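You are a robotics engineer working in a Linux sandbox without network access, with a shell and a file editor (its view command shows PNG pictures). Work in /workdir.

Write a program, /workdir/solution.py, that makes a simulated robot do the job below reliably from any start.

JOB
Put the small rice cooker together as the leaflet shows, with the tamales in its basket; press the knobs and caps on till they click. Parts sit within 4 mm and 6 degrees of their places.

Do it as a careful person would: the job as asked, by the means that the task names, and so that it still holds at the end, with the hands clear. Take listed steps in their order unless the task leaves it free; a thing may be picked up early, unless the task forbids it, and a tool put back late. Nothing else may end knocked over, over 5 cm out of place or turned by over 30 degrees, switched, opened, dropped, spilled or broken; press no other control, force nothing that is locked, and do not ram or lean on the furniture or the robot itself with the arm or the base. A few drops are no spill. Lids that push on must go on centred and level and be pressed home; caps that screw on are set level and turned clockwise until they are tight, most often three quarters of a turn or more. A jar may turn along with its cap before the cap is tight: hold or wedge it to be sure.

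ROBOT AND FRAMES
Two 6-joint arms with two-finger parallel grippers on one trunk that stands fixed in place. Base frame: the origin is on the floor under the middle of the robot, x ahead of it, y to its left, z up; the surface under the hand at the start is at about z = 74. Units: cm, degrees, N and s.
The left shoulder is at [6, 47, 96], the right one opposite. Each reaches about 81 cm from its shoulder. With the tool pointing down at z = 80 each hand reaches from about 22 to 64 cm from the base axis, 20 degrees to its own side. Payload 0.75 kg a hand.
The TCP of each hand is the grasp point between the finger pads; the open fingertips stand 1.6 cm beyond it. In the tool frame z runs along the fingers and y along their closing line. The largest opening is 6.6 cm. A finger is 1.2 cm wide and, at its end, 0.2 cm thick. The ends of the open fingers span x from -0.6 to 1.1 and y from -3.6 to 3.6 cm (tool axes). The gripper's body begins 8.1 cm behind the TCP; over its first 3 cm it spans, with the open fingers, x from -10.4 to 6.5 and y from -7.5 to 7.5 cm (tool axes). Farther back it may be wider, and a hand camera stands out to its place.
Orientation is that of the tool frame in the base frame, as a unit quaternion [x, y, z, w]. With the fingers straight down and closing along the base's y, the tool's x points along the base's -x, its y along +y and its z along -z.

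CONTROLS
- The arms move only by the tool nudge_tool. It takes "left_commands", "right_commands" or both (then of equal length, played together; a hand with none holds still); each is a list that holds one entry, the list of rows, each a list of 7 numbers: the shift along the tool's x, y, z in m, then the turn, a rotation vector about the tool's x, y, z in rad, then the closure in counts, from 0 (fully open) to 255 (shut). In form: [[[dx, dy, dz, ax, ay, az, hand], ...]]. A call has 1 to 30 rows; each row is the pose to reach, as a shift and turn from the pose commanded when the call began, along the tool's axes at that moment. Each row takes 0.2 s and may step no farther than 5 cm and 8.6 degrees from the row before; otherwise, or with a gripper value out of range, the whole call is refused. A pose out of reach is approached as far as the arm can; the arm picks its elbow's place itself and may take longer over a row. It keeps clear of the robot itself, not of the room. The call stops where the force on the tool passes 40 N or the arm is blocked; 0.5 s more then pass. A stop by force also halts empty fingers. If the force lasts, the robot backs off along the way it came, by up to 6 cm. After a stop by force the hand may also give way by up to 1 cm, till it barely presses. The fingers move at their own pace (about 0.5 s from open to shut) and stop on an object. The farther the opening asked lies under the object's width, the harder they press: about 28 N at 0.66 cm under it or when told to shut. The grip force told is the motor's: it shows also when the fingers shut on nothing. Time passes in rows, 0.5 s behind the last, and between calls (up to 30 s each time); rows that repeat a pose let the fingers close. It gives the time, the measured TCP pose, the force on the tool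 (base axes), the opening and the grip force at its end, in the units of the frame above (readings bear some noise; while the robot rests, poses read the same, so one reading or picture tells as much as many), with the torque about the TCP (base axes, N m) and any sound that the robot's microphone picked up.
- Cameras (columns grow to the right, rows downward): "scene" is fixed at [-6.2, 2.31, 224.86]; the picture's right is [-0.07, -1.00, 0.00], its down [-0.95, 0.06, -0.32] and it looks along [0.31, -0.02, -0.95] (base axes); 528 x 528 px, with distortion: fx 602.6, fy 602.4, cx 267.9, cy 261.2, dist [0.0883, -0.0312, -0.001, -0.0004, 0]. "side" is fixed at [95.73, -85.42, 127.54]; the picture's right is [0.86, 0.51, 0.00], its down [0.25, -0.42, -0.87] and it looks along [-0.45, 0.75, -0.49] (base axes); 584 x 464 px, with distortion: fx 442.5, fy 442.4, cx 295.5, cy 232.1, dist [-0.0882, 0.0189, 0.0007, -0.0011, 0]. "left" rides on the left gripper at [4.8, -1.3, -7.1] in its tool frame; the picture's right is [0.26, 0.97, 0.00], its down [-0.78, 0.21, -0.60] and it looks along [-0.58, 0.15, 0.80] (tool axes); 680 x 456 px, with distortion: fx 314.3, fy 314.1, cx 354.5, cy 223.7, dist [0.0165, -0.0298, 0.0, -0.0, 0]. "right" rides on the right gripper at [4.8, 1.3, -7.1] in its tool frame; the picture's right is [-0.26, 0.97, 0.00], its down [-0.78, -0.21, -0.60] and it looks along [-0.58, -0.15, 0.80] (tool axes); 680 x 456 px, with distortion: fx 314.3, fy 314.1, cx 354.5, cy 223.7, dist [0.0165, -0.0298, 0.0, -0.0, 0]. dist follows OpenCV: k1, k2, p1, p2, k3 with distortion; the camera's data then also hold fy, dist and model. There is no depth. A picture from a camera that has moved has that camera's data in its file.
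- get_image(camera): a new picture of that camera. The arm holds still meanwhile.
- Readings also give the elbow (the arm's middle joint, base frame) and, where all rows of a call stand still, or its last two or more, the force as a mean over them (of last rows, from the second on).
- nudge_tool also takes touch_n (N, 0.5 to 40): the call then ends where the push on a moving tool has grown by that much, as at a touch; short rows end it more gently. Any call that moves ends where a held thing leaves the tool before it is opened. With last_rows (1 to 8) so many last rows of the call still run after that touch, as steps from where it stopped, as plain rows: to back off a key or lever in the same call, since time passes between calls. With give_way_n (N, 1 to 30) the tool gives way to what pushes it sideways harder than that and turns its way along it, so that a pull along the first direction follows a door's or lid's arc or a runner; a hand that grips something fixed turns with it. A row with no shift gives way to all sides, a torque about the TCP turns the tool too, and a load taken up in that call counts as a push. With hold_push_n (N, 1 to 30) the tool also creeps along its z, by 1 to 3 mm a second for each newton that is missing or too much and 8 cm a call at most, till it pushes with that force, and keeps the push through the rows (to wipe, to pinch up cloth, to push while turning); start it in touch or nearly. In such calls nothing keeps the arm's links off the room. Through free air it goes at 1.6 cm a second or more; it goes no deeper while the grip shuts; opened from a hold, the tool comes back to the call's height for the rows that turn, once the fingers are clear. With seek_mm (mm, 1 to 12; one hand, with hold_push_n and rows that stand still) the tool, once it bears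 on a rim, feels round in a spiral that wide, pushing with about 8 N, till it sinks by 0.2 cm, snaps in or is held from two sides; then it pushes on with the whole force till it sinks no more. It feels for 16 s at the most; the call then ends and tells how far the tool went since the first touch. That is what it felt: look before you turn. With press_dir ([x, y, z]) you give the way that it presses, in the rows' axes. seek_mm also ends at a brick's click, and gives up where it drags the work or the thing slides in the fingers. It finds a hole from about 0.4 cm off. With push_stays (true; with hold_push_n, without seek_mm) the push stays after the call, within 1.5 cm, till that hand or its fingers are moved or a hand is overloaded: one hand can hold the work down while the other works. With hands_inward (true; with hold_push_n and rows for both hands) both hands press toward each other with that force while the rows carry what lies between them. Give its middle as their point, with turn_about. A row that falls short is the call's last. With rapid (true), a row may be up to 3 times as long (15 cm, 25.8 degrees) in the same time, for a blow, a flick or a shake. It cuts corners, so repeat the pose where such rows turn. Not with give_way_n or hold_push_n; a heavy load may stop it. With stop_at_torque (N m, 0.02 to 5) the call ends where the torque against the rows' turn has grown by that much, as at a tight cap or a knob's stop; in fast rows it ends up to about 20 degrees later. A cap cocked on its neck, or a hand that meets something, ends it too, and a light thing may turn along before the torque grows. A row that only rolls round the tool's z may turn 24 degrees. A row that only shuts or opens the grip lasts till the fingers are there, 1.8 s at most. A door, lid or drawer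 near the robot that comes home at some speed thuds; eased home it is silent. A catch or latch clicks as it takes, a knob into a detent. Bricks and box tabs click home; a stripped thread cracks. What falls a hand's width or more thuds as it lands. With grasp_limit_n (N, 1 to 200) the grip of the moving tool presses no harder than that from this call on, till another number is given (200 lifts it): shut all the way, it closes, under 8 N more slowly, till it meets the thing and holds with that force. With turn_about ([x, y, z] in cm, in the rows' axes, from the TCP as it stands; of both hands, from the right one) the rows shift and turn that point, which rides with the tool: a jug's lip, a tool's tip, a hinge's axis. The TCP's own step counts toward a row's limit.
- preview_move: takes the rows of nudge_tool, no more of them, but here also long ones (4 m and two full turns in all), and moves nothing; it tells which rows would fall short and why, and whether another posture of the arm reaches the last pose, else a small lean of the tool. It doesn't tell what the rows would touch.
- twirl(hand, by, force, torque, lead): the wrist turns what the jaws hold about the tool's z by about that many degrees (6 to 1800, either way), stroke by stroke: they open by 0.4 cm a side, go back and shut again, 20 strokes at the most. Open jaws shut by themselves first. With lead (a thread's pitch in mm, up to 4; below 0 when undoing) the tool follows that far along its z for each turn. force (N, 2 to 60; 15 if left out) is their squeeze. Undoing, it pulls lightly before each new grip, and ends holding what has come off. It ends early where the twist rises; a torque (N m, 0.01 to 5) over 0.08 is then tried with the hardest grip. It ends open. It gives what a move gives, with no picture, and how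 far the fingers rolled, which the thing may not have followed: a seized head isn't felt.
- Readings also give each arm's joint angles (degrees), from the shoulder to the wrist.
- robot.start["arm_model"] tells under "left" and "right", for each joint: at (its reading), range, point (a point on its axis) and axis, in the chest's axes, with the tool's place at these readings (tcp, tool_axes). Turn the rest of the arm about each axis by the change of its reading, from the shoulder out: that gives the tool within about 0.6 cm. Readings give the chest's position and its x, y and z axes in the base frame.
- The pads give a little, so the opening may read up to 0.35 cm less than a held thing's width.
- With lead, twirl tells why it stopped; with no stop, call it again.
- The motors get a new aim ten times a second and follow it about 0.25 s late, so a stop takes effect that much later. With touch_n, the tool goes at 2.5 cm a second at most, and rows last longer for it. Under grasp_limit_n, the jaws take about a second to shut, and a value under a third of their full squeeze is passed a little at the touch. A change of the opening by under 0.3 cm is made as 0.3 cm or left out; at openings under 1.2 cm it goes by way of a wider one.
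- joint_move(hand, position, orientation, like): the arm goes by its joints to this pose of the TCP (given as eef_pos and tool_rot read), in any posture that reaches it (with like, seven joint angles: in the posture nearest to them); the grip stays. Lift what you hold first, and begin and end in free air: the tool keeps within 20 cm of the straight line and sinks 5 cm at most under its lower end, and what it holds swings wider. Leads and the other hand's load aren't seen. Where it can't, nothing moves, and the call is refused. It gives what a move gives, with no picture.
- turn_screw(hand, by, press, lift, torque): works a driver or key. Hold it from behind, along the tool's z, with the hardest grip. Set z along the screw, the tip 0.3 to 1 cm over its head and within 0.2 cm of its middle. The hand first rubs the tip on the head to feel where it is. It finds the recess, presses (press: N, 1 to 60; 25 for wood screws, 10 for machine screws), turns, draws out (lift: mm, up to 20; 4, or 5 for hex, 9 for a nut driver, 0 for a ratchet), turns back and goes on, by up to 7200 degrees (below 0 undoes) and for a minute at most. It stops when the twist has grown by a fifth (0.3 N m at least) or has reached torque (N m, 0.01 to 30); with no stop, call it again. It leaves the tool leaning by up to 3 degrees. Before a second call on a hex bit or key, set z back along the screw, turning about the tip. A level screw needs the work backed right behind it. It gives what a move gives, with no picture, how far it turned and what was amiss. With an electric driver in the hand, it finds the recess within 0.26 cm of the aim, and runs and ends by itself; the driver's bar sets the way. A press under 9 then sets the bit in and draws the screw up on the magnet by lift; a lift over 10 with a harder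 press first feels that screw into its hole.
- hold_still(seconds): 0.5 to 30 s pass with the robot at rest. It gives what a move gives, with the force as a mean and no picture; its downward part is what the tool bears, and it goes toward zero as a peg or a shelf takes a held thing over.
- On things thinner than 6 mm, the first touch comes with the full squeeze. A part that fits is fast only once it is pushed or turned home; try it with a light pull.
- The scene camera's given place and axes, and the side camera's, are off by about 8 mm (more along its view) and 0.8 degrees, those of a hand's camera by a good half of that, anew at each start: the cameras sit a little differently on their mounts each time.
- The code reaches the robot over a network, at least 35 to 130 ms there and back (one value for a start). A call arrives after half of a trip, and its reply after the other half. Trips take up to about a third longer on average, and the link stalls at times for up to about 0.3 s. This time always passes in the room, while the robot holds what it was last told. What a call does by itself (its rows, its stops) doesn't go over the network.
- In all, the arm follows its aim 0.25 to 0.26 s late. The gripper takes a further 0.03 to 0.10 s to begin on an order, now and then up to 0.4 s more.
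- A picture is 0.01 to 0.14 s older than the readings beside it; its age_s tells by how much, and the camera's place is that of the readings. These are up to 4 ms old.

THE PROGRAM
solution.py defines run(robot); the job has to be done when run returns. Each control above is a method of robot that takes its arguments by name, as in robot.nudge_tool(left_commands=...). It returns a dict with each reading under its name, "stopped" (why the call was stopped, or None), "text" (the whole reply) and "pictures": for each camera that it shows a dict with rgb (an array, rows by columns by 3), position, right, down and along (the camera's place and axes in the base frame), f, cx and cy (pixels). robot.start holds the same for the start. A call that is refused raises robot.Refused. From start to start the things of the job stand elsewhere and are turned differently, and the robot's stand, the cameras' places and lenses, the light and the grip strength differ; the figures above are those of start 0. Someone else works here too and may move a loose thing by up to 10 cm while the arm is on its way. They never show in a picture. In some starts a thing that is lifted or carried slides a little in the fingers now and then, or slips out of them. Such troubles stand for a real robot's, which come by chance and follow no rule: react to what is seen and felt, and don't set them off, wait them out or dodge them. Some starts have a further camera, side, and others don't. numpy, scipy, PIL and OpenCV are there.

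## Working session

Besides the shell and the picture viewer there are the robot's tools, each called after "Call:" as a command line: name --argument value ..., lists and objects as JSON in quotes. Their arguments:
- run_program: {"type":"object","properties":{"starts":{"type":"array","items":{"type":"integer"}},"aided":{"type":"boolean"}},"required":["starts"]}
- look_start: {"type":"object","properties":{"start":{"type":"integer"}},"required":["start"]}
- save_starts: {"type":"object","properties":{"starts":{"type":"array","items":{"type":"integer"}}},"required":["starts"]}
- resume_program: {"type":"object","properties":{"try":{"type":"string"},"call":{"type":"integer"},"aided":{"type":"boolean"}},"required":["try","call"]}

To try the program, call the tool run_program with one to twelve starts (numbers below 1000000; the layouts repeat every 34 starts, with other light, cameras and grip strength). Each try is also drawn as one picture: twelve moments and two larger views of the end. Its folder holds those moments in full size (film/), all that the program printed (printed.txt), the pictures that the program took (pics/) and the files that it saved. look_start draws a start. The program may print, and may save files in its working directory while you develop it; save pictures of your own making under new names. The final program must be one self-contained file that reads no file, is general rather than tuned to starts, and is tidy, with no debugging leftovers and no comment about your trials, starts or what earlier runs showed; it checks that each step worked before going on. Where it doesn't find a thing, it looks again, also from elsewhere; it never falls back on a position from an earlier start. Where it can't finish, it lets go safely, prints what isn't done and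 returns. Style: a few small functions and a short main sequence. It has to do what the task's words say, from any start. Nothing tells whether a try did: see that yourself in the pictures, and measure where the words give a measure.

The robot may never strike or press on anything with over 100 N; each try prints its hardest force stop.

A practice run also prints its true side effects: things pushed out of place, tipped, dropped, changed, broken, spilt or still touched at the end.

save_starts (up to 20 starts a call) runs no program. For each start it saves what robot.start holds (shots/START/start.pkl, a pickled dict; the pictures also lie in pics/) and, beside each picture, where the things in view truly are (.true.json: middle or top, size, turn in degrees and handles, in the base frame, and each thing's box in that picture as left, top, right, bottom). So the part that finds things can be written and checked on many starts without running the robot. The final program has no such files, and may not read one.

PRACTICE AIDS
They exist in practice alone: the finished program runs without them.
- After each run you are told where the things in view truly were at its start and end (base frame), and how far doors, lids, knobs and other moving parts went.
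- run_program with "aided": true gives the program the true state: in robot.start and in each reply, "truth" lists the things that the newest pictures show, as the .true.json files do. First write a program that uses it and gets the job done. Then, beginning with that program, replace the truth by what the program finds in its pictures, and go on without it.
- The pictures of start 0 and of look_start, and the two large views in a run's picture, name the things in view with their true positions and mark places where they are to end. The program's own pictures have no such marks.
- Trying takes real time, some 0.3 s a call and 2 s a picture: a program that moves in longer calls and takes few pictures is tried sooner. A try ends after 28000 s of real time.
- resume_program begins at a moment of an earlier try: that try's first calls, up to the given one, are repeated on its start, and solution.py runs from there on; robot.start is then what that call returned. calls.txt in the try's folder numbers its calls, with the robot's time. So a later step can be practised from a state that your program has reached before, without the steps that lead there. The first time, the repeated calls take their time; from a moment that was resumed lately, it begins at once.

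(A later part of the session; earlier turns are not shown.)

```bash
cd /workdir; cat src/a_geometry.py src/b_shapes.py src/e_arm.py
```

```text
"""Assembles the small rice cooker. Units are cm, degrees and N; poses are 4 x 4 matrices."""
import contextlib
import functools
import itertools
from collections import Counter, namedtuple

import cv2
import numpy as np
from scipy.spatial import cKDTree
from scipy.spatial.transform import Rotation

# ---------------------------------------------------------------- geometry

EX, EY, EZ = np.eye(3)
TABLE = 74.0


class Trouble(Exception):
    """A step did not work out."""


def unit(v):
    return v / np.maximum(np.linalg.norm(v, axis=-1, keepdims=True), 1e-9)


def frame(position=(0, 0, 0), rotation=np.eye(3)):
    pose = np.zeros(np.broadcast_shapes(np.shape(position)[:-1], np.shape(rotation)[:-2]) + (4, 4))
    pose[..., :3, :3], pose[..., :3, 3], pose[..., 3, 3] = rotation, position, 1
    return pose


def inv(pose):
    return np.linalg.inv(pose)


def apply(pose, points):
    """The points in the pose's parent frame; a stack of poses gives a stack of results."""
    origin = pose[:3, 3] if pose.ndim == 2 else pose[..., None, :3, 3]
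    return np.asarray(points, float) @ np.swapaxes(pose[..., :3, :3], -1, -2) + origin


def turn(axis, degrees):
    """Rotation matrices about a unit axis."""
    a = np.radians(degrees)[..., None, None]
    cross = np.cross(np.eye(3), axis)
    return np.eye(3) + np.sin(a) * cross + (1 - np.cos(a)) * (cross @ cross)


def upright(position, yaw=0.0):
    return frame(position, turn(EZ, yaw))


def angle(a, b):
    return np.degrees(np.arccos(np.clip(np.sum(unit(a) * unit(b), -1), -1, 1)))


def heading(v):
    return np.degrees(np.arctan2(v[..., 1], v[..., 0]))


def wrap(degrees, period=360):
    return (degrees + period / 2) % period - period / 2


def shifted(pose, by):
    return frame(pose[..., :3, 3] + by, pose[..., :3, :3])


def twisted(pose, twist):
    """The pose after a shift and a turn (rad) about its own origin, both in its parent's axes."""
    return frame(pose[:3, 3] + twist[:3], Rotation.from_rotvec(twist[3:]).as_matrix() @ pose[:3, :3])


def twist_between(a, b):
    return np.r_[b[:3, 3] - a[:3, 3], Rotation.from_matrix(b[:3, :3] @ a[:3, :3].T).as_rotvec()]


def spread(position, degrees):
    """Standard deviations of a twist, from numbers or triples."""
    return np.r_[np.broadcast_to(position, 3), np.radians(np.broadcast_to(degrees, 3))]
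# ---------------------------------------------------------------- shapes

class Shape:
    """A union of tubes and boxes, with samples along the edges that a camera can see."""

    def __init__(self):
        self.tubes, self.boxes, self.edges = [], [], np.zeros((0, 12))

    def edge(self, points, tangents, normals, rounding, swing=45, crease=0.5):
        """Edge samples: the surface normal swings by +-swing about `normals`, round `points`."""
        columns = np.broadcast_arrays(points, tangents, normals, [rounding, np.radians(swing), crease])
        self.edges = np.vstack([self.edges, np.hstack(columns)])
        return self

    def line(self, a, b, count, normal, rounding=0.0, swing=0, crease=1):
        return self.edge(np.linspace(a, b, count + 2)[1:-1], unit(np.subtract(b, a)), normal, rounding, swing, crease)

    def rim(self, radius, z, out, up, rounding=0.08, at=(0, 0), crease=0.5):
        radial = turn(EZ, np.arange(0, 360, 12 if radius < 3 else 4)) @ EX
        points = radial * (radius - out * rounding) + [*at, z - up * rounding]
        return self.edge(points, np.cross(EZ, radial), unit(out * radial + up * EZ), rounding,
                         45 if out and up else 90, crease)

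    def tube(self, radius, z0, z1, bore=0, at=(0, 0), rounding=0.08, rims=True):
        self.tubes.append((*at, z0, z1, radius, bore, 0.06 + 0.3 * rounding))
        self.line((*at, z0), (*at, z1), int(np.clip(3 * (z1 - z0), 1, 14)), EX, radius, 180, 0)
        if rims:
            self.rim(radius, z0, 1, -1, rounding, at).rim(radius, z1, 1, 1, rounding, at)
        if rims and bore:
            self.rim(bore, z1, -1, 1, rounding, at)
        return self

    def box(self, centre, half, rounding):
        self.boxes.append((*centre, *half, 0.06 + 0.45 * rounding))
        core = np.array(half) - rounding
        for i, along in enumerate(np.eye(3)):
            u, v = np.roll(along, 1), np.roll(along, 2)
            for side in (u + v, u - v, v - u, -u - v):
                self.line(centre + (side - along) * core, centre + (side + along) * core, min(int(4 * half[i]) + 1, 14),
                          unit(side), rounding, 45, 0.3 * (rounding < 0.5))
        return self

    def outline(self, eye):
        """Points, tangents, outward normals and weights of the edges that face the eye."""
        p, t, m = self.edges[:, :3], self.edges[:, 3:6], self.edges[:, 6:9]
        rounding, swing, crease = self.edges[:, 9:].T
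        sight = eye - p
        sight -= np.sum(sight * t, 1)[:, None] * t
        sine = np.minimum(rounding / (np.linalg.norm(sight, axis=1) + 1e-6), 1)[:, None]
        sight = unit(sight)
        aside = np.sqrt(1 - sine ** 2) * np.cross(t, sight)
        normals = np.array([sine * sight + aside, sine * sight - aside, m])
        weight = 1.0 * (np.sum(normals * m, 2) >= np.cos(swing))
        weight[2] = crease * (np.sum(sight * m, 1) > np.sin(swing))
        k, i = np.nonzero(weight)
        return p[i] + rounding[i, None] * normals[k, i], t[i], normals[k, i], weight[k, i]

    def hides(self, points, eye):
        """Which of the points this shape hides from the eye."""
        ray = eye - points
        ray[np.abs(ray) < 1e-9] = 1e-9
        hidden = np.zeros(len(points), bool)
        for x, y, z0, z1, radius, bore, slack in self.tubes:
            span = np.sort((np.array([[z0 + slack], [z1 - slack]]) - points[:, 2]) / ray[:, 2], 0).clip(0, 1)
            start, way = points[:, :2] - (x, y), ray[:, :2]
            nearest = np.clip(-np.sum(start * way, 1) / np.sum(way * way, 1), *span)
            r = np.linalg.norm(start + np.array([nearest, *span])[..., None] * way, axis=2)
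            hidden |= (span[1] > span[0]) & (r[0] < radius - slack) & (r[1:].max(0) > bore + slack * (bore > 0))
        for box in np.array(self.boxes):
            half = box[3:6] - box[6]
            span = np.sort([(box[:3] - half - points) / ray, (box[:3] + half - points) / ray], 0)
            hidden |= span[0].max(1).clip(0) < span[1].min(1).clip(None, 1)
        return hidden

    def hulls(self):
        """The corner points of each convex piece."""
        ring, corners = turn(EZ, np.arange(0, 360, 20)) @ EX, np.array(list(itertools.product((-1, 1), repeat=3)))
        return ([np.vstack([ring * radius + [x, y, z] for z in (z0, z1)]) for x, y, z0, z1, radius, *_ in self.tubes]
                + [box[:3] + corners * box[3:6] for box in np.array(self.boxes)])

    def corners(self):
        return np.vstack(self.hulls())

    def distance(self, points):
        """Signed distance of the points from the shape; narrow bores count as filled."""
        best = np.full(len(points), np.inf)
        gaps = [np.abs(points - box[:3]) - box[3:6] for box in np.array(self.boxes)]
        for x, y, z0, z1, radius, bore, _ in self.tubes:
            r = np.hypot(points[:, 0] - x, points[:, 1] - y)
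            across = np.maximum(r - radius, bore - r) if bore > 3 else r - radius
            gaps.append(np.c_[across, np.maximum(z0 - points[:, 2], points[:, 2] - z1)])
        for gap in gaps:
            best = np.minimum(best, np.linalg.norm(gap.clip(0), axis=1) + gap.max(1).clip(None, 0))
        return best


def body_shape():
    """Origin under the axis; x to the right as seen from the console, y to the back."""
    shape = Shape().tube(9.2, 1.7, 11.5, 7.85, rims=False).tube(8.87, 0, 3.3, rims=False)
    shape.rim(9.19, 11.53, 1, 1, 0.02, crease=0.2).rim(7.86, 11.5, -1, 1, 0.05, crease=0).rim(7.85, 11.35, 1, 1, 0.01)
    shape.rim(9.2, 1.7, 1, -1, 0.3).rim(8.87, 0, 1, -1, 0.05).box((0, -10.5, 2.02), (5.0, 4.5, 2.02), 0.6)
    for x in (-2.6, 2.6):
        shape.tube(0.4, 4.0, 4.9, at=(x, -12.9), rounding=0.05)
    return shape.tube(2.37, 7.25, 8.4, 1.87, (-9.3, -8.4), 0.06).tube(2.06, 7.25, 8.4, 1.57, (9.3, -8.4), 0.06)


def pot_shape():
    shape = Shape().tube(7.55, 0, 9.4, 7.3, rims=False).rim(7.5, 0.05, 1, -1, 0.3).rim(7.44, 9.44, 0, 1, 0.1)
    shape.tubes.append((0, 0, 0, 0.3, 7.5, 0, 0.08))
    return shape


def basket_shape():
    shape = Shape().tube(8.38, 0.82, 5.0, 8.12, rims=False).tube(8.2, 0.6, 1.2, rims=False)
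    for y, half in ((2.12, 4.95), (-2.12, 4.95), (6.36, 3.5), (-6.36, 3.5)):
        shape.box((0, y, 1.435), (half, 0.18, 0.235), 0.02)
    return shape.rim(8.38, 0.83, 1, -1).rim(8.245, 5.0, 0, 1, 0.125).rim(8.1, 1.22, -1, 1, 0.01)


def outer_lid_shape():
    shape = Shape().tube(8.94, 0.03, 2.4, rounding=0.15).tube(1.7, 2.4, 4.0, 0.9)
    return shape.tube(1.0, 2.4, 3.6, 0.57, (5.5, 0)).rim(0.5, 2.4, -1, 1, 0.02, (-5.5, 0), 1)


def tamale_shape():
    shape = Shape().box((0, 0, 1.14), (4.0, 1.39, 1.14), 0.74)
    for corner in np.array(list(itertools.product((-1, 1), repeat=3))):
        tangents = turn(unit(corner), np.arange(0, 180, 15)) @ unit(np.cross(corner, EZ))
        shape.edge(corner * [3.26, 0.65, 0.4] + 1.14 * EZ, tangents, unit(corner), 0.74, 40, 0)
    return shape


def paddle_shape():
    shape = Shape().tube(0.9, 0, 10.2)
    shape.boxes += [(0, 0, 13.3, 2.4, 0.3, 1.9, 0.15), (0, 0, 13.3, 1.3, 0.3, 3.55, 0.15)]
    radial = turn(EY, np.arange(-150, 151, 7.5)) @ EZ
    outward = unit(radial / [2.6, 1, 3.7])
    for face in (EY, -EY):
        shape.edge(radial * [2.55, 0, 3.65] + 13.3 * EZ + 0.25 * face, np.cross(EY, outward), unit(outward + face), 0.05)
    return shape


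def leaflet_shape():
    """The sheet, with the room that its stand takes behind it."""
    shape, corners = Shape(), np.array([(0, -21.1, 0), (0, 21.1, 0), (0, 21.1, 30), (0, -21.1, 30)])
    shape.boxes.append((7, 0, 15, 7, 22.3, 15, 0.15))
    for a, b in zip(corners, np.roll(corners, 1, 0)):
        shape.line(a, b, 30, unit(a + b - 30 * EZ), 0.01, 90, 0)
    return shape


def finger_edges(opening):
    """The sharp edges of both fingers in the tool frame."""
    shape, tip, heel = Shape(), (0.88, 0, 1.64), (-0.12, 0, 1.64)
    for side in (1, -1):
        for a, b, count in ((tip, heel, 6), (heel, (-2.12, 0.55, -4), 20), ((0.88, 0.2, 1.64), (1.72, 1.97, -2.5), 20)):
            a, b = (np.add(p, opening / 2 * EY) * [1, side, 1] for p in (a, b))
            shape.line(a, b, count, unit([4.8, 0, -7.1] - a))
    return shape


def finger_hulls(opening):
    """Corner points of the convex pieces of both fingers in the tool frame."""
    blade = [(x, y, 1.64) for x in (-0.12, 0.88) for y in (0, 0.2)]
    blade += [(1.95, 0.5, -3.6), (1.9, 2.35, -3.3), (-2.55, 0.65, -5.2), (-2.55, 2.5, -5.2)]
    knuckle = [(x, y, z) for y in (0.55, 2.5) for x, z in ((1.9, -3.4), (2.4, -4.2), (2.45, -5), (1.9, -5.6), (-2.5, -5.2))]
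    return [np.add(piece, opening / 2 * EY) * [1, side, 1] for side in (1, -1) for piece in (blade, knuckle)]


SHAPES = {
    "body": body_shape(), "pot": pot_shape(), "basket": basket_shape(), "outer lid": outer_lid_shape(),
    "inner lid": Shape().tube(8.42, 0.77, 0.98, rounding=0.05).tube(0.8, 1.0, 4.2).tube(0.53, 4.2, 5.2),
    "drip cup": Shape().tube(2.29, 3.18, 4.8, 1.65).tube(1.68, 0, 3.18),
    "paddle holder": Shape().tube(1.99, 4.45, 6.1, 1.13).tube(1.42, 0, 4.45),
    "float valve": Shape().tube(0.79, 1.22, 2.7).tube(0.4, 0, 1.22, rounding=0.04),
    "lid knob": Shape().tube(1.9, 0, 1.79).rim(1.05, 2.2, 1, 1, 0.02),
    "vent cap": Shape().tube(1.45, 0, 1.7, rounding=0.12),
    "timer knob": Shape().tube(1.35, 0, 1.8, rounding=0.12),
    "button cap": Shape().tube(1.05, 0, 1.6, rounding=0.12),
    "tamale": tamale_shape(), "paddle": paddle_shape(), "leaflet": leaflet_shape(),
    "paddle socket": Shape().tube(1.5, 0, 3.45, 0.92), "valve socket": Shape().tube(1.02, 0, 1.0, 0.45),
}
# ---------------------------------------------------------------- arms

UPPER_ARM, FOREARM, HAND = 30.59, 30.0, 20.0
JOINT_AXES = (EZ, EY, EY, EZ, EY, EZ)
JOINT_RANGE = np.array([[-170, -85, 12, -171, 12, -171], [170, 81, 162, 171, 124, 171]])
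STIFFNESS = np.array([160, 240, 300, 55, 110, 50])  # N m per rad
WIDEST = 6.59
PAD = np.array([0.35, 0, 1.0])


def links(q):
    """The frames of the six joints and of the tool, relative to the shoulder, for stacks of joint angles."""
    frames = [np.eye(4)]
    for i, (axis, length) in enumerate(zip(JOINT_AXES, (0, 0, UPPER_ARM, FOREARM, 0, 0))):
        frames.append(frames[-1] @ frame(length * EZ, turn(axis, q[..., i])))
    return frames[1:] + [frames[-1] @ frame(HAND * EZ)]


def joint_angles(tool):
    """The elbow-up joint angles for stacks of tool poses relative to the shoulder; NaN beyond reach."""
    wrist = tool[..., :3, 3] - HAND * tool[..., :3, 2]
    span = np.linalg.norm(wrist, axis=-1)
    span = np.where((span < UPPER_ARM + FOREARM) & (span > 5), span, np.nan)
    lift = np.degrees(np.arccos((UPPER_ARM ** 2 + span ** 2 - FOREARM ** 2) / (2 * UPPER_ARM * span)))
    elbow = np.degrees(np.arccos((span ** 2 - UPPER_ARM ** 2 - FOREARM ** 2) / (2 * UPPER_ARM * FOREARM)))
    waist, shoulder = heading(wrist), angle(wrist, EZ) - lift
    hand = turn(EY, -shoulder - elbow) @ turn(EZ, -waist) @ tool[..., :3, :3]
    return np.stack([waist, shoulder, elbow, heading(hand[..., 2]), angle(hand[..., 2], EZ),
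                     heading(hand[..., 2, :] * [-1, 1, 1])], -1)


def pointing(azimuth, tilt, roll=0.0):
    """A tool rotation whose fingers lean from straight down toward the azimuth, the camera beneath them."""
    return turn(EZ, azimuth) @ turn(EY, np.subtract(180, tilt)) @ turn(EZ, roll)


def lead(q, drift):
    """How far the command has to lead each joint against its sag, and its friction in the way it drifts."""
    out = UPPER_ARM * np.sin(np.radians(q[1])) + FOREARM * np.sin(np.radians(q[1] + q[2]))
    sag = np.array([0, 0.044 * out - 0.7, 0.45, 0, 0.3, 0])
    friction = np.array([0.14, 0.023 * out, 0.35, 0.25, 0.25, 0.2])
    return friction * drift - sag


def hand_balls(opening, side):
    """Rows of x, y, z and radius that cover the hand in the tool frame, with some room round its bulky parts."""
    balls = [(5.5, -1.45 * side, -7.8, 1.75), (4.3, -side, -10.2, 2)] + [(0, 0, z, 3.8) for z in (-12.5, -15, -18)]
    balls += [(x, y, -9, 1.8) for x in (-0.7, 0.7) for y in np.linspace(-6.4, 6.4, 7)]
    balls += [(x, y, z, 2.2) for x in (-9, -6.5) for y in (-1, 1) for z in (-11, -13)]
    for finger in (1, -1):
        balls += [(x, finger * (opening / 2 + 1.5), z, 1.25) for x in (-1.4, 1.4) for z in (-4.6, -6.6)]
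        for up in (0.1, 0.7, 1.5, 2.4, 3.5, 4.8):
            radius = 0.1 + 0.167 * up
            balls += [(x, finger * (opening / 2 + 0.1 + 0.263 * up), 1.64 - up, radius + 0.04 * up)
                      for x in (radius - 0.12 - 0.355 * up, 0.88 + 0.204 * up - radius)]
    return np.array(balls)


class Joints(Node):
    """The way from shoulder to tool; its unknowns are the offsets of the joints' readings."""

    def __init__(self, parent):
        self.parent, self.read, self.offsets = parent, np.zeros(6), np.zeros(6)

    @property
    def local(self):
        return links(self.read + self.offsets)[-1]

    def motions(self):
        *joints, tool = links(self.read + self.offsets)
        axes = [joint[:3, :3] @ axis for joint, axis in zip(joints, JOINT_AXES)]
        return np.array([np.r_[np.cross(a, tool[:3, 3] - joint[:3, 3]), a] for joint, a in zip(joints, axes)]).T

    def correct(self, step):
        self.offsets = self.offsets + np.degrees(step)


class Arm:
    """One arm with its hand and camera. Poses are true ones; joint angles are as the motors read them."""

    def __init__(self, robot, belief, name):
        self.robot, self.belief, self.name, self.side = robot, belief, name, 1 if name == "left" else -1
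        self.shoulder = frame(np.add(robot.start["chest position"], (6, 47 * self.side, 0)))
        self.base = belief.doubt(Node(self.shoulder), spread(0.9, (0.25, 0.25, 0.01)))
        self.joints = belief.doubt(Joints(self.base), np.radians([1.2, 1.2, 1.5, 3, 3, 3]))
        self.tool = belief.doubt(Node(np.eye(4), self.joints), spread(0.1, 0.25))
        self.pinch = belief.doubt(Node(frame(PAD), self.tool), spread(0.1, 1))
        self.drift, self.bias, self.grip, self.reply = np.zeros(6), np.zeros(6), 0, robot.start
        self.partner, self.held, self.grasp, self.clicked = None, None, None, False
        self.joints.read = self.arrived = joint_angles(inv(self.shoulder) @ self.read_pose())
        mount = inv(self.read_pose()) @ camera_pose(robot.start["pictures"][name])
        self.camera = belief.doubt(Node(mount, self.tool), spread(0.5, 0.3))

    def reading(self, what):
        return self.reply[f"{self.name}_{what}"]

    def read_pose(self):
        return frame(self.reading("eef_pos"), Rotation.from_quat(self.reading("tool_rot")).as_matrix())

    @property
    def q(self):
        return self.joints.read

    def stand(self, q):
        """Takes note of new joint angles; the small error that the arm's model leaves fades as it moves."""
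        keep = np.exp(-np.abs(q - self.q) @ [1, 1, 1, 0.4, 0.4, 0.3] / 60)
        self.joints.read = q
        self.tool.local = twisted(np.eye(4), keep * twist_between(np.eye(4), self.tool.local))
        self.belief.doubt(self.tool, spread(0.1, 0.25) * np.sqrt(1.01 - keep ** 2), keep)

    def solve(self, poses):
        return joint_angles(inv(self.base.pose) @ poses @ inv(self.tool.local)) - self.joints.offsets

    def pose_at(self, q):
        return self.base.pose @ links(q + self.joints.offsets)[-1] @ self.tool.local

    def balls(self, q, opening):
        """Centres and radii of balls that cover the arm, for stacks of joint angles."""
        frames, hand = links(q + self.joints.offsets), hand_balls(opening, self.side)
        shoulder, elbow, wrist, tool = (self.base.pose @ frames[i] for i in (1, 2, 4, 6))
        steps = np.linspace(0, 1, 8)[:, None]
        limbs = [a[..., None, :3, 3] * (1 - steps) + b[..., None, :3, 3] * steps for a, b in ((shoulder, elbow), (elbow, wrist))]
        return np.concatenate([apply(tool @ self.tool.local, hand[:, :3]), *limbs], -2), np.r_[hand[:, 3], [6] * 8, [4.5] * 8]

    def send(self, poses, **options):
        """One call through command poses that are given relative to the present command."""
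        rows = [[*(pose[:3, 3] / 100), *Rotation.from_matrix(pose[:3, :3]).as_rotvec(), self.grip] for pose in poses]
        reply = self.robot.nudge_tool(**{f"{self.name}_commands": [np.array(rows, float).tolist()]}, **options)
        for arm in (self, self.partner):
            arm.reply = reply
            q = joint_angles(inv(arm.shoulder) @ arm.read_pose())
            if not np.isnan(q).any():
                arm.stand(q)
        self.arrived = self.q
        self.clicked |= any(sound in str(self.reply.get("heard")) for sound in ("snap", "click"))
        if self.reply.get("heard"):  # DBG
            note("heard", self.reply["heard"])  # DBG
        if self.reply["stopped"]:
            self.drift, self.bias = np.zeros(6), np.zeros(6)
            raise Trouble(f"the {self.name} arm was stopped: {self.reply['stopped']}")

    def command(self, commands, pace):
        """Moves the command through these joint angles, the first being the present ones."""
        poses = links(evenly(np.array(commands), pace))[-1]
        for first in range(0, len(poses) - 1, 29):
            part = inv(poses[first]) @ poses[first + 1:first + 30]
            self.send([*part, part[-1]])

    def go(self, path, pace=1.0):
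        """Goes through the joint angles of the path, leading each joint by its friction."""
        commands = [self.arrived + lead(self.arrived, self.drift)]
        for before, q in zip([self.q, *path], path):
            self.drift = np.clip(self.drift + (q - before) / 0.04, -1, 1)
            commands += [before + lead(before, self.drift), q + lead(q, self.drift)]
        self.command(commands, pace)

    def push(self, force):
        """Bends the soft joints so that the pads press straight down with this force on what bears them."""
        motions = self.joints.motions()
        lever = motions[:3] + np.cross(motions[3:].T, self.joints.local[:3, :3] @ PAD).T
        before, self.bias = self.bias, np.degrees(-force * lever[2] / 100 / STIFFNESS)
        self.command([self.q + before, self.q + self.bias], 0.35)

    def line(self, goal):
        """The joint angles along a straight way to a pose."""
        start = self.tool.pose
        twist = twist_between(start, goal)
        count = int(np.linalg.norm(twist * [1, 1, 1, 15, 15, 15])) + 1
        path = self.solve(np.array([twisted(start, twist * (i + 1) / count) for i in range(count)]))
        if not np.all((path > JOINT_RANGE[0] - 4) & (path < JOINT_RANGE[1] + 3)):
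            raise Trouble(f"the {self.name} arm cannot reach there")
        return path

    def move(self, goal, pace=0.35):
        self.go(self.line(goal), pace)

    def lag(self, goal):
        """From where the pads would be at the goal to where they are."""
        return apply(self.tool.pose, PAD) - apply(goal, PAD)

    def set_fingers(self, opening, **options):
        self.grip = float(np.clip(255 * (1 - opening / WIDEST), 0, 255))
        for _ in range(3):
            with contextlib.suppress(Trouble):
                return self.send([np.eye(4)] * 2, **options)

    @property
    def opening(self):
        return self.reading("opening")


def evenly(path, pace):
    """Joint angles along the path, a row apart, with a soft start and end."""
    path = np.concatenate([np.linspace(a, b, 6, endpoint=False) for a, b in zip(path, path[1:])] + [path[-1:]])
    poses = links(path)[-1]
    shift = np.linalg.norm(np.diff(poses[:, :3, 3], axis=0), axis=1)
    swing = Rotation.from_matrix((inv(poses[:-1]) @ poses[1:])[:, :3, :3]).magnitude()
    way = np.r_[0, np.cumsum(np.maximum(shift / 4.0, np.degrees(swing) / 7.5) / pace + 1e-9)]
    speed = np.convolve(np.ones(int(way[-1]) + 1), np.ones(1 if way[-1] < 1 else 3))
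    marks = np.r_[0, np.cumsum(speed)] / speed.sum() * way[-1]
    return np.stack([np.interp(marks, way, joint) for joint in path.T], 1)
```

```bash
cd /workdir; cat src/c_vision.py src/d_belief.py
```

```text
# ---------------------------------------------------------------- pictures

GAMMA = 2.2
WOOD = (188, 154, 114)
BLUER = np.float32([-0.15, -0.32, 0.94])


def table_grid(cell, low=(22, -68), high=(84, 68)):
    x, y = np.meshgrid(np.arange(low[0], high[0], cell), np.arange(low[1], high[1], cell))
    return np.dstack([x, y, np.full_like(x, TABLE + 0.2, float)])


def sample(image, pixels):
    flat = np.float32(pixels).reshape(len(pixels), -1, 2)
    values = cv2.remap(image, flat, None, cv2.INTER_LINEAR, borderMode=cv2.BORDER_REPLICATE)
    return values.reshape(pixels.shape[:-1] + image.shape[2:])


def slopes(rgb):
    """Fine and coarse slopes in linear light, yellow against blue stressed, with gains that even out dark and bright."""
    layers = []
    for blur, boost in ((0.7, 40), (2.5, 100)):
        tone = cv2.GaussianBlur(np.float32(rgb / 255) ** GAMMA, (0, 0), blur)
        level = cv2.blur(tone.mean(2), (3, 3)) ** (1 / GAMMA) + 0.02
        gain = boost / (level + 0.2) / (GAMMA * level ** (GAMMA - 1))
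        tone += 2 * (tone @ BLUER)[..., None] * BLUER
        layers.append([cv2.Sobel(tone, cv2.CV_32F, *order, scale=1 / 8) for order in ((1, 0), (0, 1))] + [gain])
    return layers


def camera_pose(picture):
    axes = np.array([picture["right"], picture["down"], picture["along"]], float).T
    return frame(picture["position"], Rotation.from_matrix(axes).as_matrix())


class View:
    """One picture, with the camera that took it."""

    def __init__(self, picture, camera):
        self.rgb, self.camera, self.pose = picture["rgb"], camera, camera.pose
        self.focal = np.array([picture["f"], picture.get("fy", picture["f"])])
        self.centre = np.array([picture["cx"], picture["cy"]])
        self.dist = np.array(picture.get("dist", np.zeros(5)), float)
        self.free = np.ones(self.rgb.shape[:2], np.uint8)
        self.layers = slopes(self.rgb)

    def without(self, hulls, margin):
        """The picture's free part less the convex hulls of these point sets."""
        covered = np.zeros_like(self.free)
        for points in hulls:
            if np.all((points - self.pose[:3, 3]) @ self.pose[:3, 2] > -1):
                cv2.fillConvexPoly(covered, cv2.convexHull(np.int32(self.project(points).clip(-3000, 3000))), 1)
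        return self.free * (1 - cv2.dilate(covered, np.ones((2 * margin + 1,) * 2, np.uint8)))

    def cover(self, centres, radii):
        """Takes the balls out of the picture's free part."""
        offsets = centres - self.pose[:3, 3]
        depth, distance = offsets @ self.pose[:3, 2], np.linalg.norm(offsets, axis=1)
        ahead = depth > 0.5 * distance
        sizes = (self.focal[0] * radii * distance)[ahead] / depth[ahead] ** 2 + 3
        for pixel, size in zip(self.project(centres[ahead]), sizes):
            cv2.circle(self.free, np.int32(pixel), int(size), 0, -1)

    def fineness(self, thing):
        """How much wider than usual the thing's edges scatter in this picture, because it is near."""
        nearest = np.linalg.norm(apply(thing.pose, thing.shape.corners) - self.pose[:3, 3], axis=1).min()
        return float(np.clip(self.focal[0] / nearest / 22, 1, 2))

    def colours(self):
        """Lightness, redness and blueness of each pixel, as log ratios to those of the wooden table."""
        pixels = self.project(table_grid(1.5).reshape(-1, 3))
        seen = np.float32(sample(self.rgb, np.vstack([pixels[self.shows(pixels)], self.centre])))
        seen = seen[(seen[:, 2] < 0.78 * seen[:, 0]) & (seen[:, 0] > seen[:, 1]) & (seen[:, 0] > 60)]
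        log = np.log((self.rgb + np.float32(8)) / (np.median(np.vstack([seen, WOOD]), 0) + 8))
        return np.float32(np.dstack([log.mean(2), log[..., 0] - log[..., 1], log[..., 2] - log[..., 1]]))

    def project(self, points):
        local = (points - self.pose[:3, 3]) @ self.pose[:3, :3]
        xy = local[..., :2] / np.maximum(local[..., 2:], 0.05)
        x, y = xy[..., :1], xy[..., 1:]
        k1, k2, p1, p2, k3 = self.dist
        r2 = np.minimum(x * x + y * y, 2.2)
        xy = xy * (1 + r2 * (k1 + r2 * (k2 + r2 * k3)) + 2 * p1 * y + 2 * p2 * x) + r2 * [p2, p1]
        return xy * self.focal + self.centre

    def shows(self, pixels):
        size = np.array(self.free.shape[::-1])
        cell = np.clip(pixels, 0, size - 1).astype(int)
        return np.all((pixels > 2) & (pixels < size - 3), -1) & (self.free[cell[..., 1], cell[..., 0]] > 0)

    def edginess(self, pixels, normals, coarse=False):
        """Strength (0..1) of an edge across the normals at pixels (samples, places, 2), and the raw slope."""
        gx, gy, gain = (sample(layer, pixels) for layer in self.layers[int(coarse)])
        nx, ny = normals[:, None, :1], normals[:, None, 1:]
        across = np.linalg.norm(gx * nx + gy * ny, axis=2)
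        excess = ((across - 1.5 * np.linalg.norm(gy * nx - gx * ny, axis=2)) * gain - 0.15).clip(0)
        return excess / (excess + 1.2), across

    def outline(self, thing, others):
        """Points, pixels, outward pixel normals and weights of the thing's visible edges."""
        eye, pose = self.pose[:3, 3], thing.pose
        points, tangents, normals, weight = thing.shape.outline(apply(inv(pose), eye))
        points, ahead, outward = (apply(pose, points + 0.02 * d) for d in (0, tangents, normals))
        pixels = self.project(points)
        keep = self.shows(pixels)
        for other in [thing] + [other for other in others if other is not thing]:
            if keep.any():
                local = inv(other.pose)
                keep[keep] = ~other.shape.hides(apply(local, points[keep]), apply(local, eye))
        points, pixels = points[keep], pixels[keep]
        across = unit(self.project(ahead[keep]) - pixels)[:, ::-1] * [1, -1]
        across *= np.where(np.sum(across * (self.project(outward[keep]) - pixels), 1) < 0, -1, 1)[:, None]
        return points, pixels, across, weight[keep]

    def peaks(self, pixels, normals, reach):
        """Offsets and strengths of the picture's edges along each normal."""
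        steps = np.arange(-np.ceil(reach) - 1, np.ceil(reach) + 2)
        strength, slope = self.edginess(pixels[:, None] + steps[:, None] * normals[:, None], normals)
        before, here, after = slope[:, :-2], slope[:, 1:-1], slope[:, 2:]
        peak = (here > before) & (here >= after)
        offsets = steps[1:-1] + peak * 0.5 * (after - before) / np.maximum(2 * here - before - after, 1e-6)
        return offsets, strength[:, 1:-1] * peak

    def support(self, thing, others, reach=1.5):
        """The share of the thing's visible outline that lies on edges, and how much outline there is."""
        _, pixels, normals, weight = self.outline(thing, others)
        if len(pixels) < 4:
            return 0.0, 0.0
        reach *= self.fineness(thing)
        offsets, strength = self.peaks(pixels, normals, reach)
        return weight @ (strength * (np.abs(offsets) < reach)).max(1) / weight.sum(), weight.sum()

    def best_shift(self, pixels, normals, weight, reach):
        """The shift in pixels that lays an outline best on the picture's edges."""
        pick = np.linspace(0, len(pixels) - 1, min(len(pixels), 200)).astype(int)
        steps = np.linspace(-reach, reach, 51)
        shifts = np.stack(np.meshgrid(steps, steps), -1).reshape(-1, 2)
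        places = pixels[pick, None] + shifts
        strength = np.where(self.shows(places), self.edginess(places, normals[pick], reach > 25)[0], 0.15)
        score = cv2.GaussianBlur((weight[pick] @ strength).reshape(51, 51), (0, 0), 1.0).ravel()
        return shifts[np.argmax(score * (1 - 0.15 * np.sum(shifts ** 2, 1) / reach ** 2))]
# ---------------------------------------------------------------- what is where, and how surely

class Node:
    """A pose relative to a parent node, or to the base frame."""

    def __init__(self, local, parent=None):
        self.local, self.parent = local, parent

    @property
    def pose(self):
        return self.parent.pose @ self.local if self.parent else self.local

    def rides_on(self, node):
        return self is node or bool(self.parent and self.parent.rides_on(node))

    def motions(self):
        """The twists, in the parent's axes, that go with the node's six unknowns."""
        return np.eye(6)

    def correct(self, step):
        self.local = twisted(self.local, step)


class Thing(Node):
    def __init__(self, name, local, parent=None, shape=None):
        super().__init__(local, parent)
        self.name, self.shape = name, shape or SHAPES[name]
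        self.step, self.placings, self.clicked, self.failures = None, 0, False, []


class Belief:
    """A Kalman filter over nodes, fed by fitting outlines to the edges in pictures."""

    def __init__(self):
        self.slots, self.cov, self.random = {}, np.zeros((0, 0)), np.random.default_rng(0)

    def doubt(self, node, deviations, keep=0.0):
        """Makes the node as uncertain as told; `keep` is the share of the old error that stays."""
        if node not in self.slots:
            self.slots[node] = slice(len(self.cov), len(self.cov) + 6)
            self.cov = np.pad(self.cov, (0, 6))
        slot = self.slots[node]
        self.cov[slot] *= keep
        self.cov[:, slot] *= keep
        self.cov[slot, slot] += np.diag(np.square(deviations))
        return node

    def save(self):
        return self.cov.copy(), [(node, dict(vars(node))) for node in self.slots]

    def restore(self, saved):
        self.cov = saved[0].copy()
        for node, state in saved[1]:
            vars(node).update(state)

    def correct(self, step):
        for node, slot in self.slots.items():
            node.correct(step[slot])

    def jacobian(self, node):
        """How the node twists about the base frame's origin for each unknown."""
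        result = np.zeros((6, len(self.cov)))
        while node:
            if node in self.slots:
                own = np.kron(np.eye(2), node.parent.pose[:3, :3] if node.parent else np.eye(3)) @ node.motions()
                own[:3] += np.cross(node.pose[:3, 3], own[3:].T).T
                result[:, self.slots[node]] = own
            node = node.parent
        return result

    def pixel_jacobian(self, view, thing, points, normals):
        """How far the thing's points move along the pixel normals for each unknown."""
        pixels = view.project(points)
        slope = np.stack([np.sum((view.project(points + 0.01 * d) - pixels) * normals, 1) for d in np.eye(3)], 1) / 0.01
        return np.hstack([slope, np.cross(points, slope)]) @ (self.jacobian(thing) - self.jacobian(view.camera))

    def update(self, jacobian, residual, deviations):
        spreads = jacobian @ self.cov @ jacobian.T + np.diag(np.square(deviations))
        gain = np.linalg.solve(spreads, jacobian @ self.cov).T
        self.correct(gain @ residual)
        self.cov = self.cov - gain @ spreads @ gain.T

    def level(self, node, height):
        """Takes in that the node stands level on its parent, at this height."""
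        residual = np.array([height - node.local[2, 3], node.local[1, 2], -node.local[0, 2]])
        self.update(np.eye(len(self.cov))[self.slots[node]][2:5], residual, spread(0.03, 0.15)[2:5])

    def follow(self, views):
        for view in views:
            if view.camera in self.slots:
                view.pose = view.camera.pose

    def lock(self, view, thing, others):
        """Looks for the thing as widely as it is uncertain, and moves the belief there."""
        self.follow([view])
        points, pixels, normals, weight = view.outline(thing, others)
        if len(points) > 15:
            jacobian = self.pixel_jacobian(view, thing, np.tile(points.mean(0), (2, 1)), np.eye(2))
            reach = min(3 * np.linalg.eigvalsh(jacobian @ self.cov @ jacobian.T).max() ** 0.5, 110)
            if reach > 6:
                self.update(jacobian, view.best_shift(pixels, normals, weight, reach), [1 + 0.04 * reach] * 2)
                self.follow([view])

    def measure(self, views, things, others, reach):
        """For all outline samples: their jacobian, their weight, and the edges (offsets, strengths) within reach."""
        self.follow(views)
        rows = []
        for view, thing in itertools.product(views, things):
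            points, pixels, normals, weight = view.outline(thing, others)
            if len(points) > 3:
                scale = view.focal[0] / np.linalg.norm(points - view.pose[:3, 3], axis=1)
                weight = weight / (1 + weight.sum() / 100) / (1 + (scale / 20) ** 2)
                rows.append((self.pixel_jacobian(view, thing, points, normals), weight, *view.peaks(pixels, normals, reach)))
        return [np.concatenate(column) for column in zip(*rows)]

    def grope(self, views, things, others, reach=30):
        """The step, of very many within the doubt, that lays most of the things' outlines on edges."""
        found = self.measure(views, things, others, reach)
        if not found:
            return 0.0
        jacobian, weight, _, strength = found
        root = np.linalg.cholesky(self.cov)
        left, sizes, right = np.linalg.svd(jacobian @ root, full_matrices=False)
        ways, rows = (left * sizes)[:, :12], np.arange(len(weight))
        nearby = np.lib.stride_tricks.sliding_window_view(np.pad(strength ** 2, ((0, 0), (10, 10))), 19, 1)
        trials = 1.2 * self.random.normal(size=(6000, ways.shape[1]))
        for width in (4, 3, 2.3, 1.8, 1.4, 1.2):
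            profile = (nearby * np.exp(-0.5 * np.square(np.arange(-9, 10) / width))).max(2)
            cells = np.rint(trials @ ways.T).astype(int).clip(-reach - 1, reach + 1) + reach + 1
            score = 400 * profile[rows, cells] @ weight / (weight.sum() + 10) - 0.5 * np.sum(trials ** 2, 1)
            best = trials[np.argsort(-score)[:200]]
            jitter = np.minimum(0.35 * width / (ways.std(0) + 1e-6), 0.5) * self.random.normal(size=(15, *best.shape))
            trials = np.vstack([best, *(best + jitter)])
        return root @ right[:12].T @ best[0]

    def fit(self, views, things, others, reaches=(6, 3, 2), moved=0.0):
        """Lays the things' outlines on the edges that lie within reach (pixels) of them, after a first step."""
        prior = information = np.linalg.inv(self.cov)
        moved = moved + np.zeros(len(prior))
        self.correct(moved)
        for reach in reaches:
            found = self.measure(views, things, others, reach)
            if not found:
                break
            jacobian, weight, offsets, strength = found
            step = np.zeros(len(prior))
            for width in reach * np.array([0.5, 0.45, 0.4, 0.35, 0.3, 0.27]):
                likely = strength * np.exp(-0.5 * ((offsets - (jacobian @ step)[:, None]) / width) ** 2)
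                total = likely.sum(1) + 1e-9
                trust = weight * total / (total + 0.15) / (2 * width ** 2 + 2)
                information = (jacobian.T * trust) @ jacobian + prior
                pull = jacobian.T @ (trust * (likely * offsets).sum(1) / total) - prior @ moved
                step = np.linalg.solve(information, pull)
            self.correct(step)
            moved += step
        self.cov = np.linalg.inv(information)
        self.follow(views)
```

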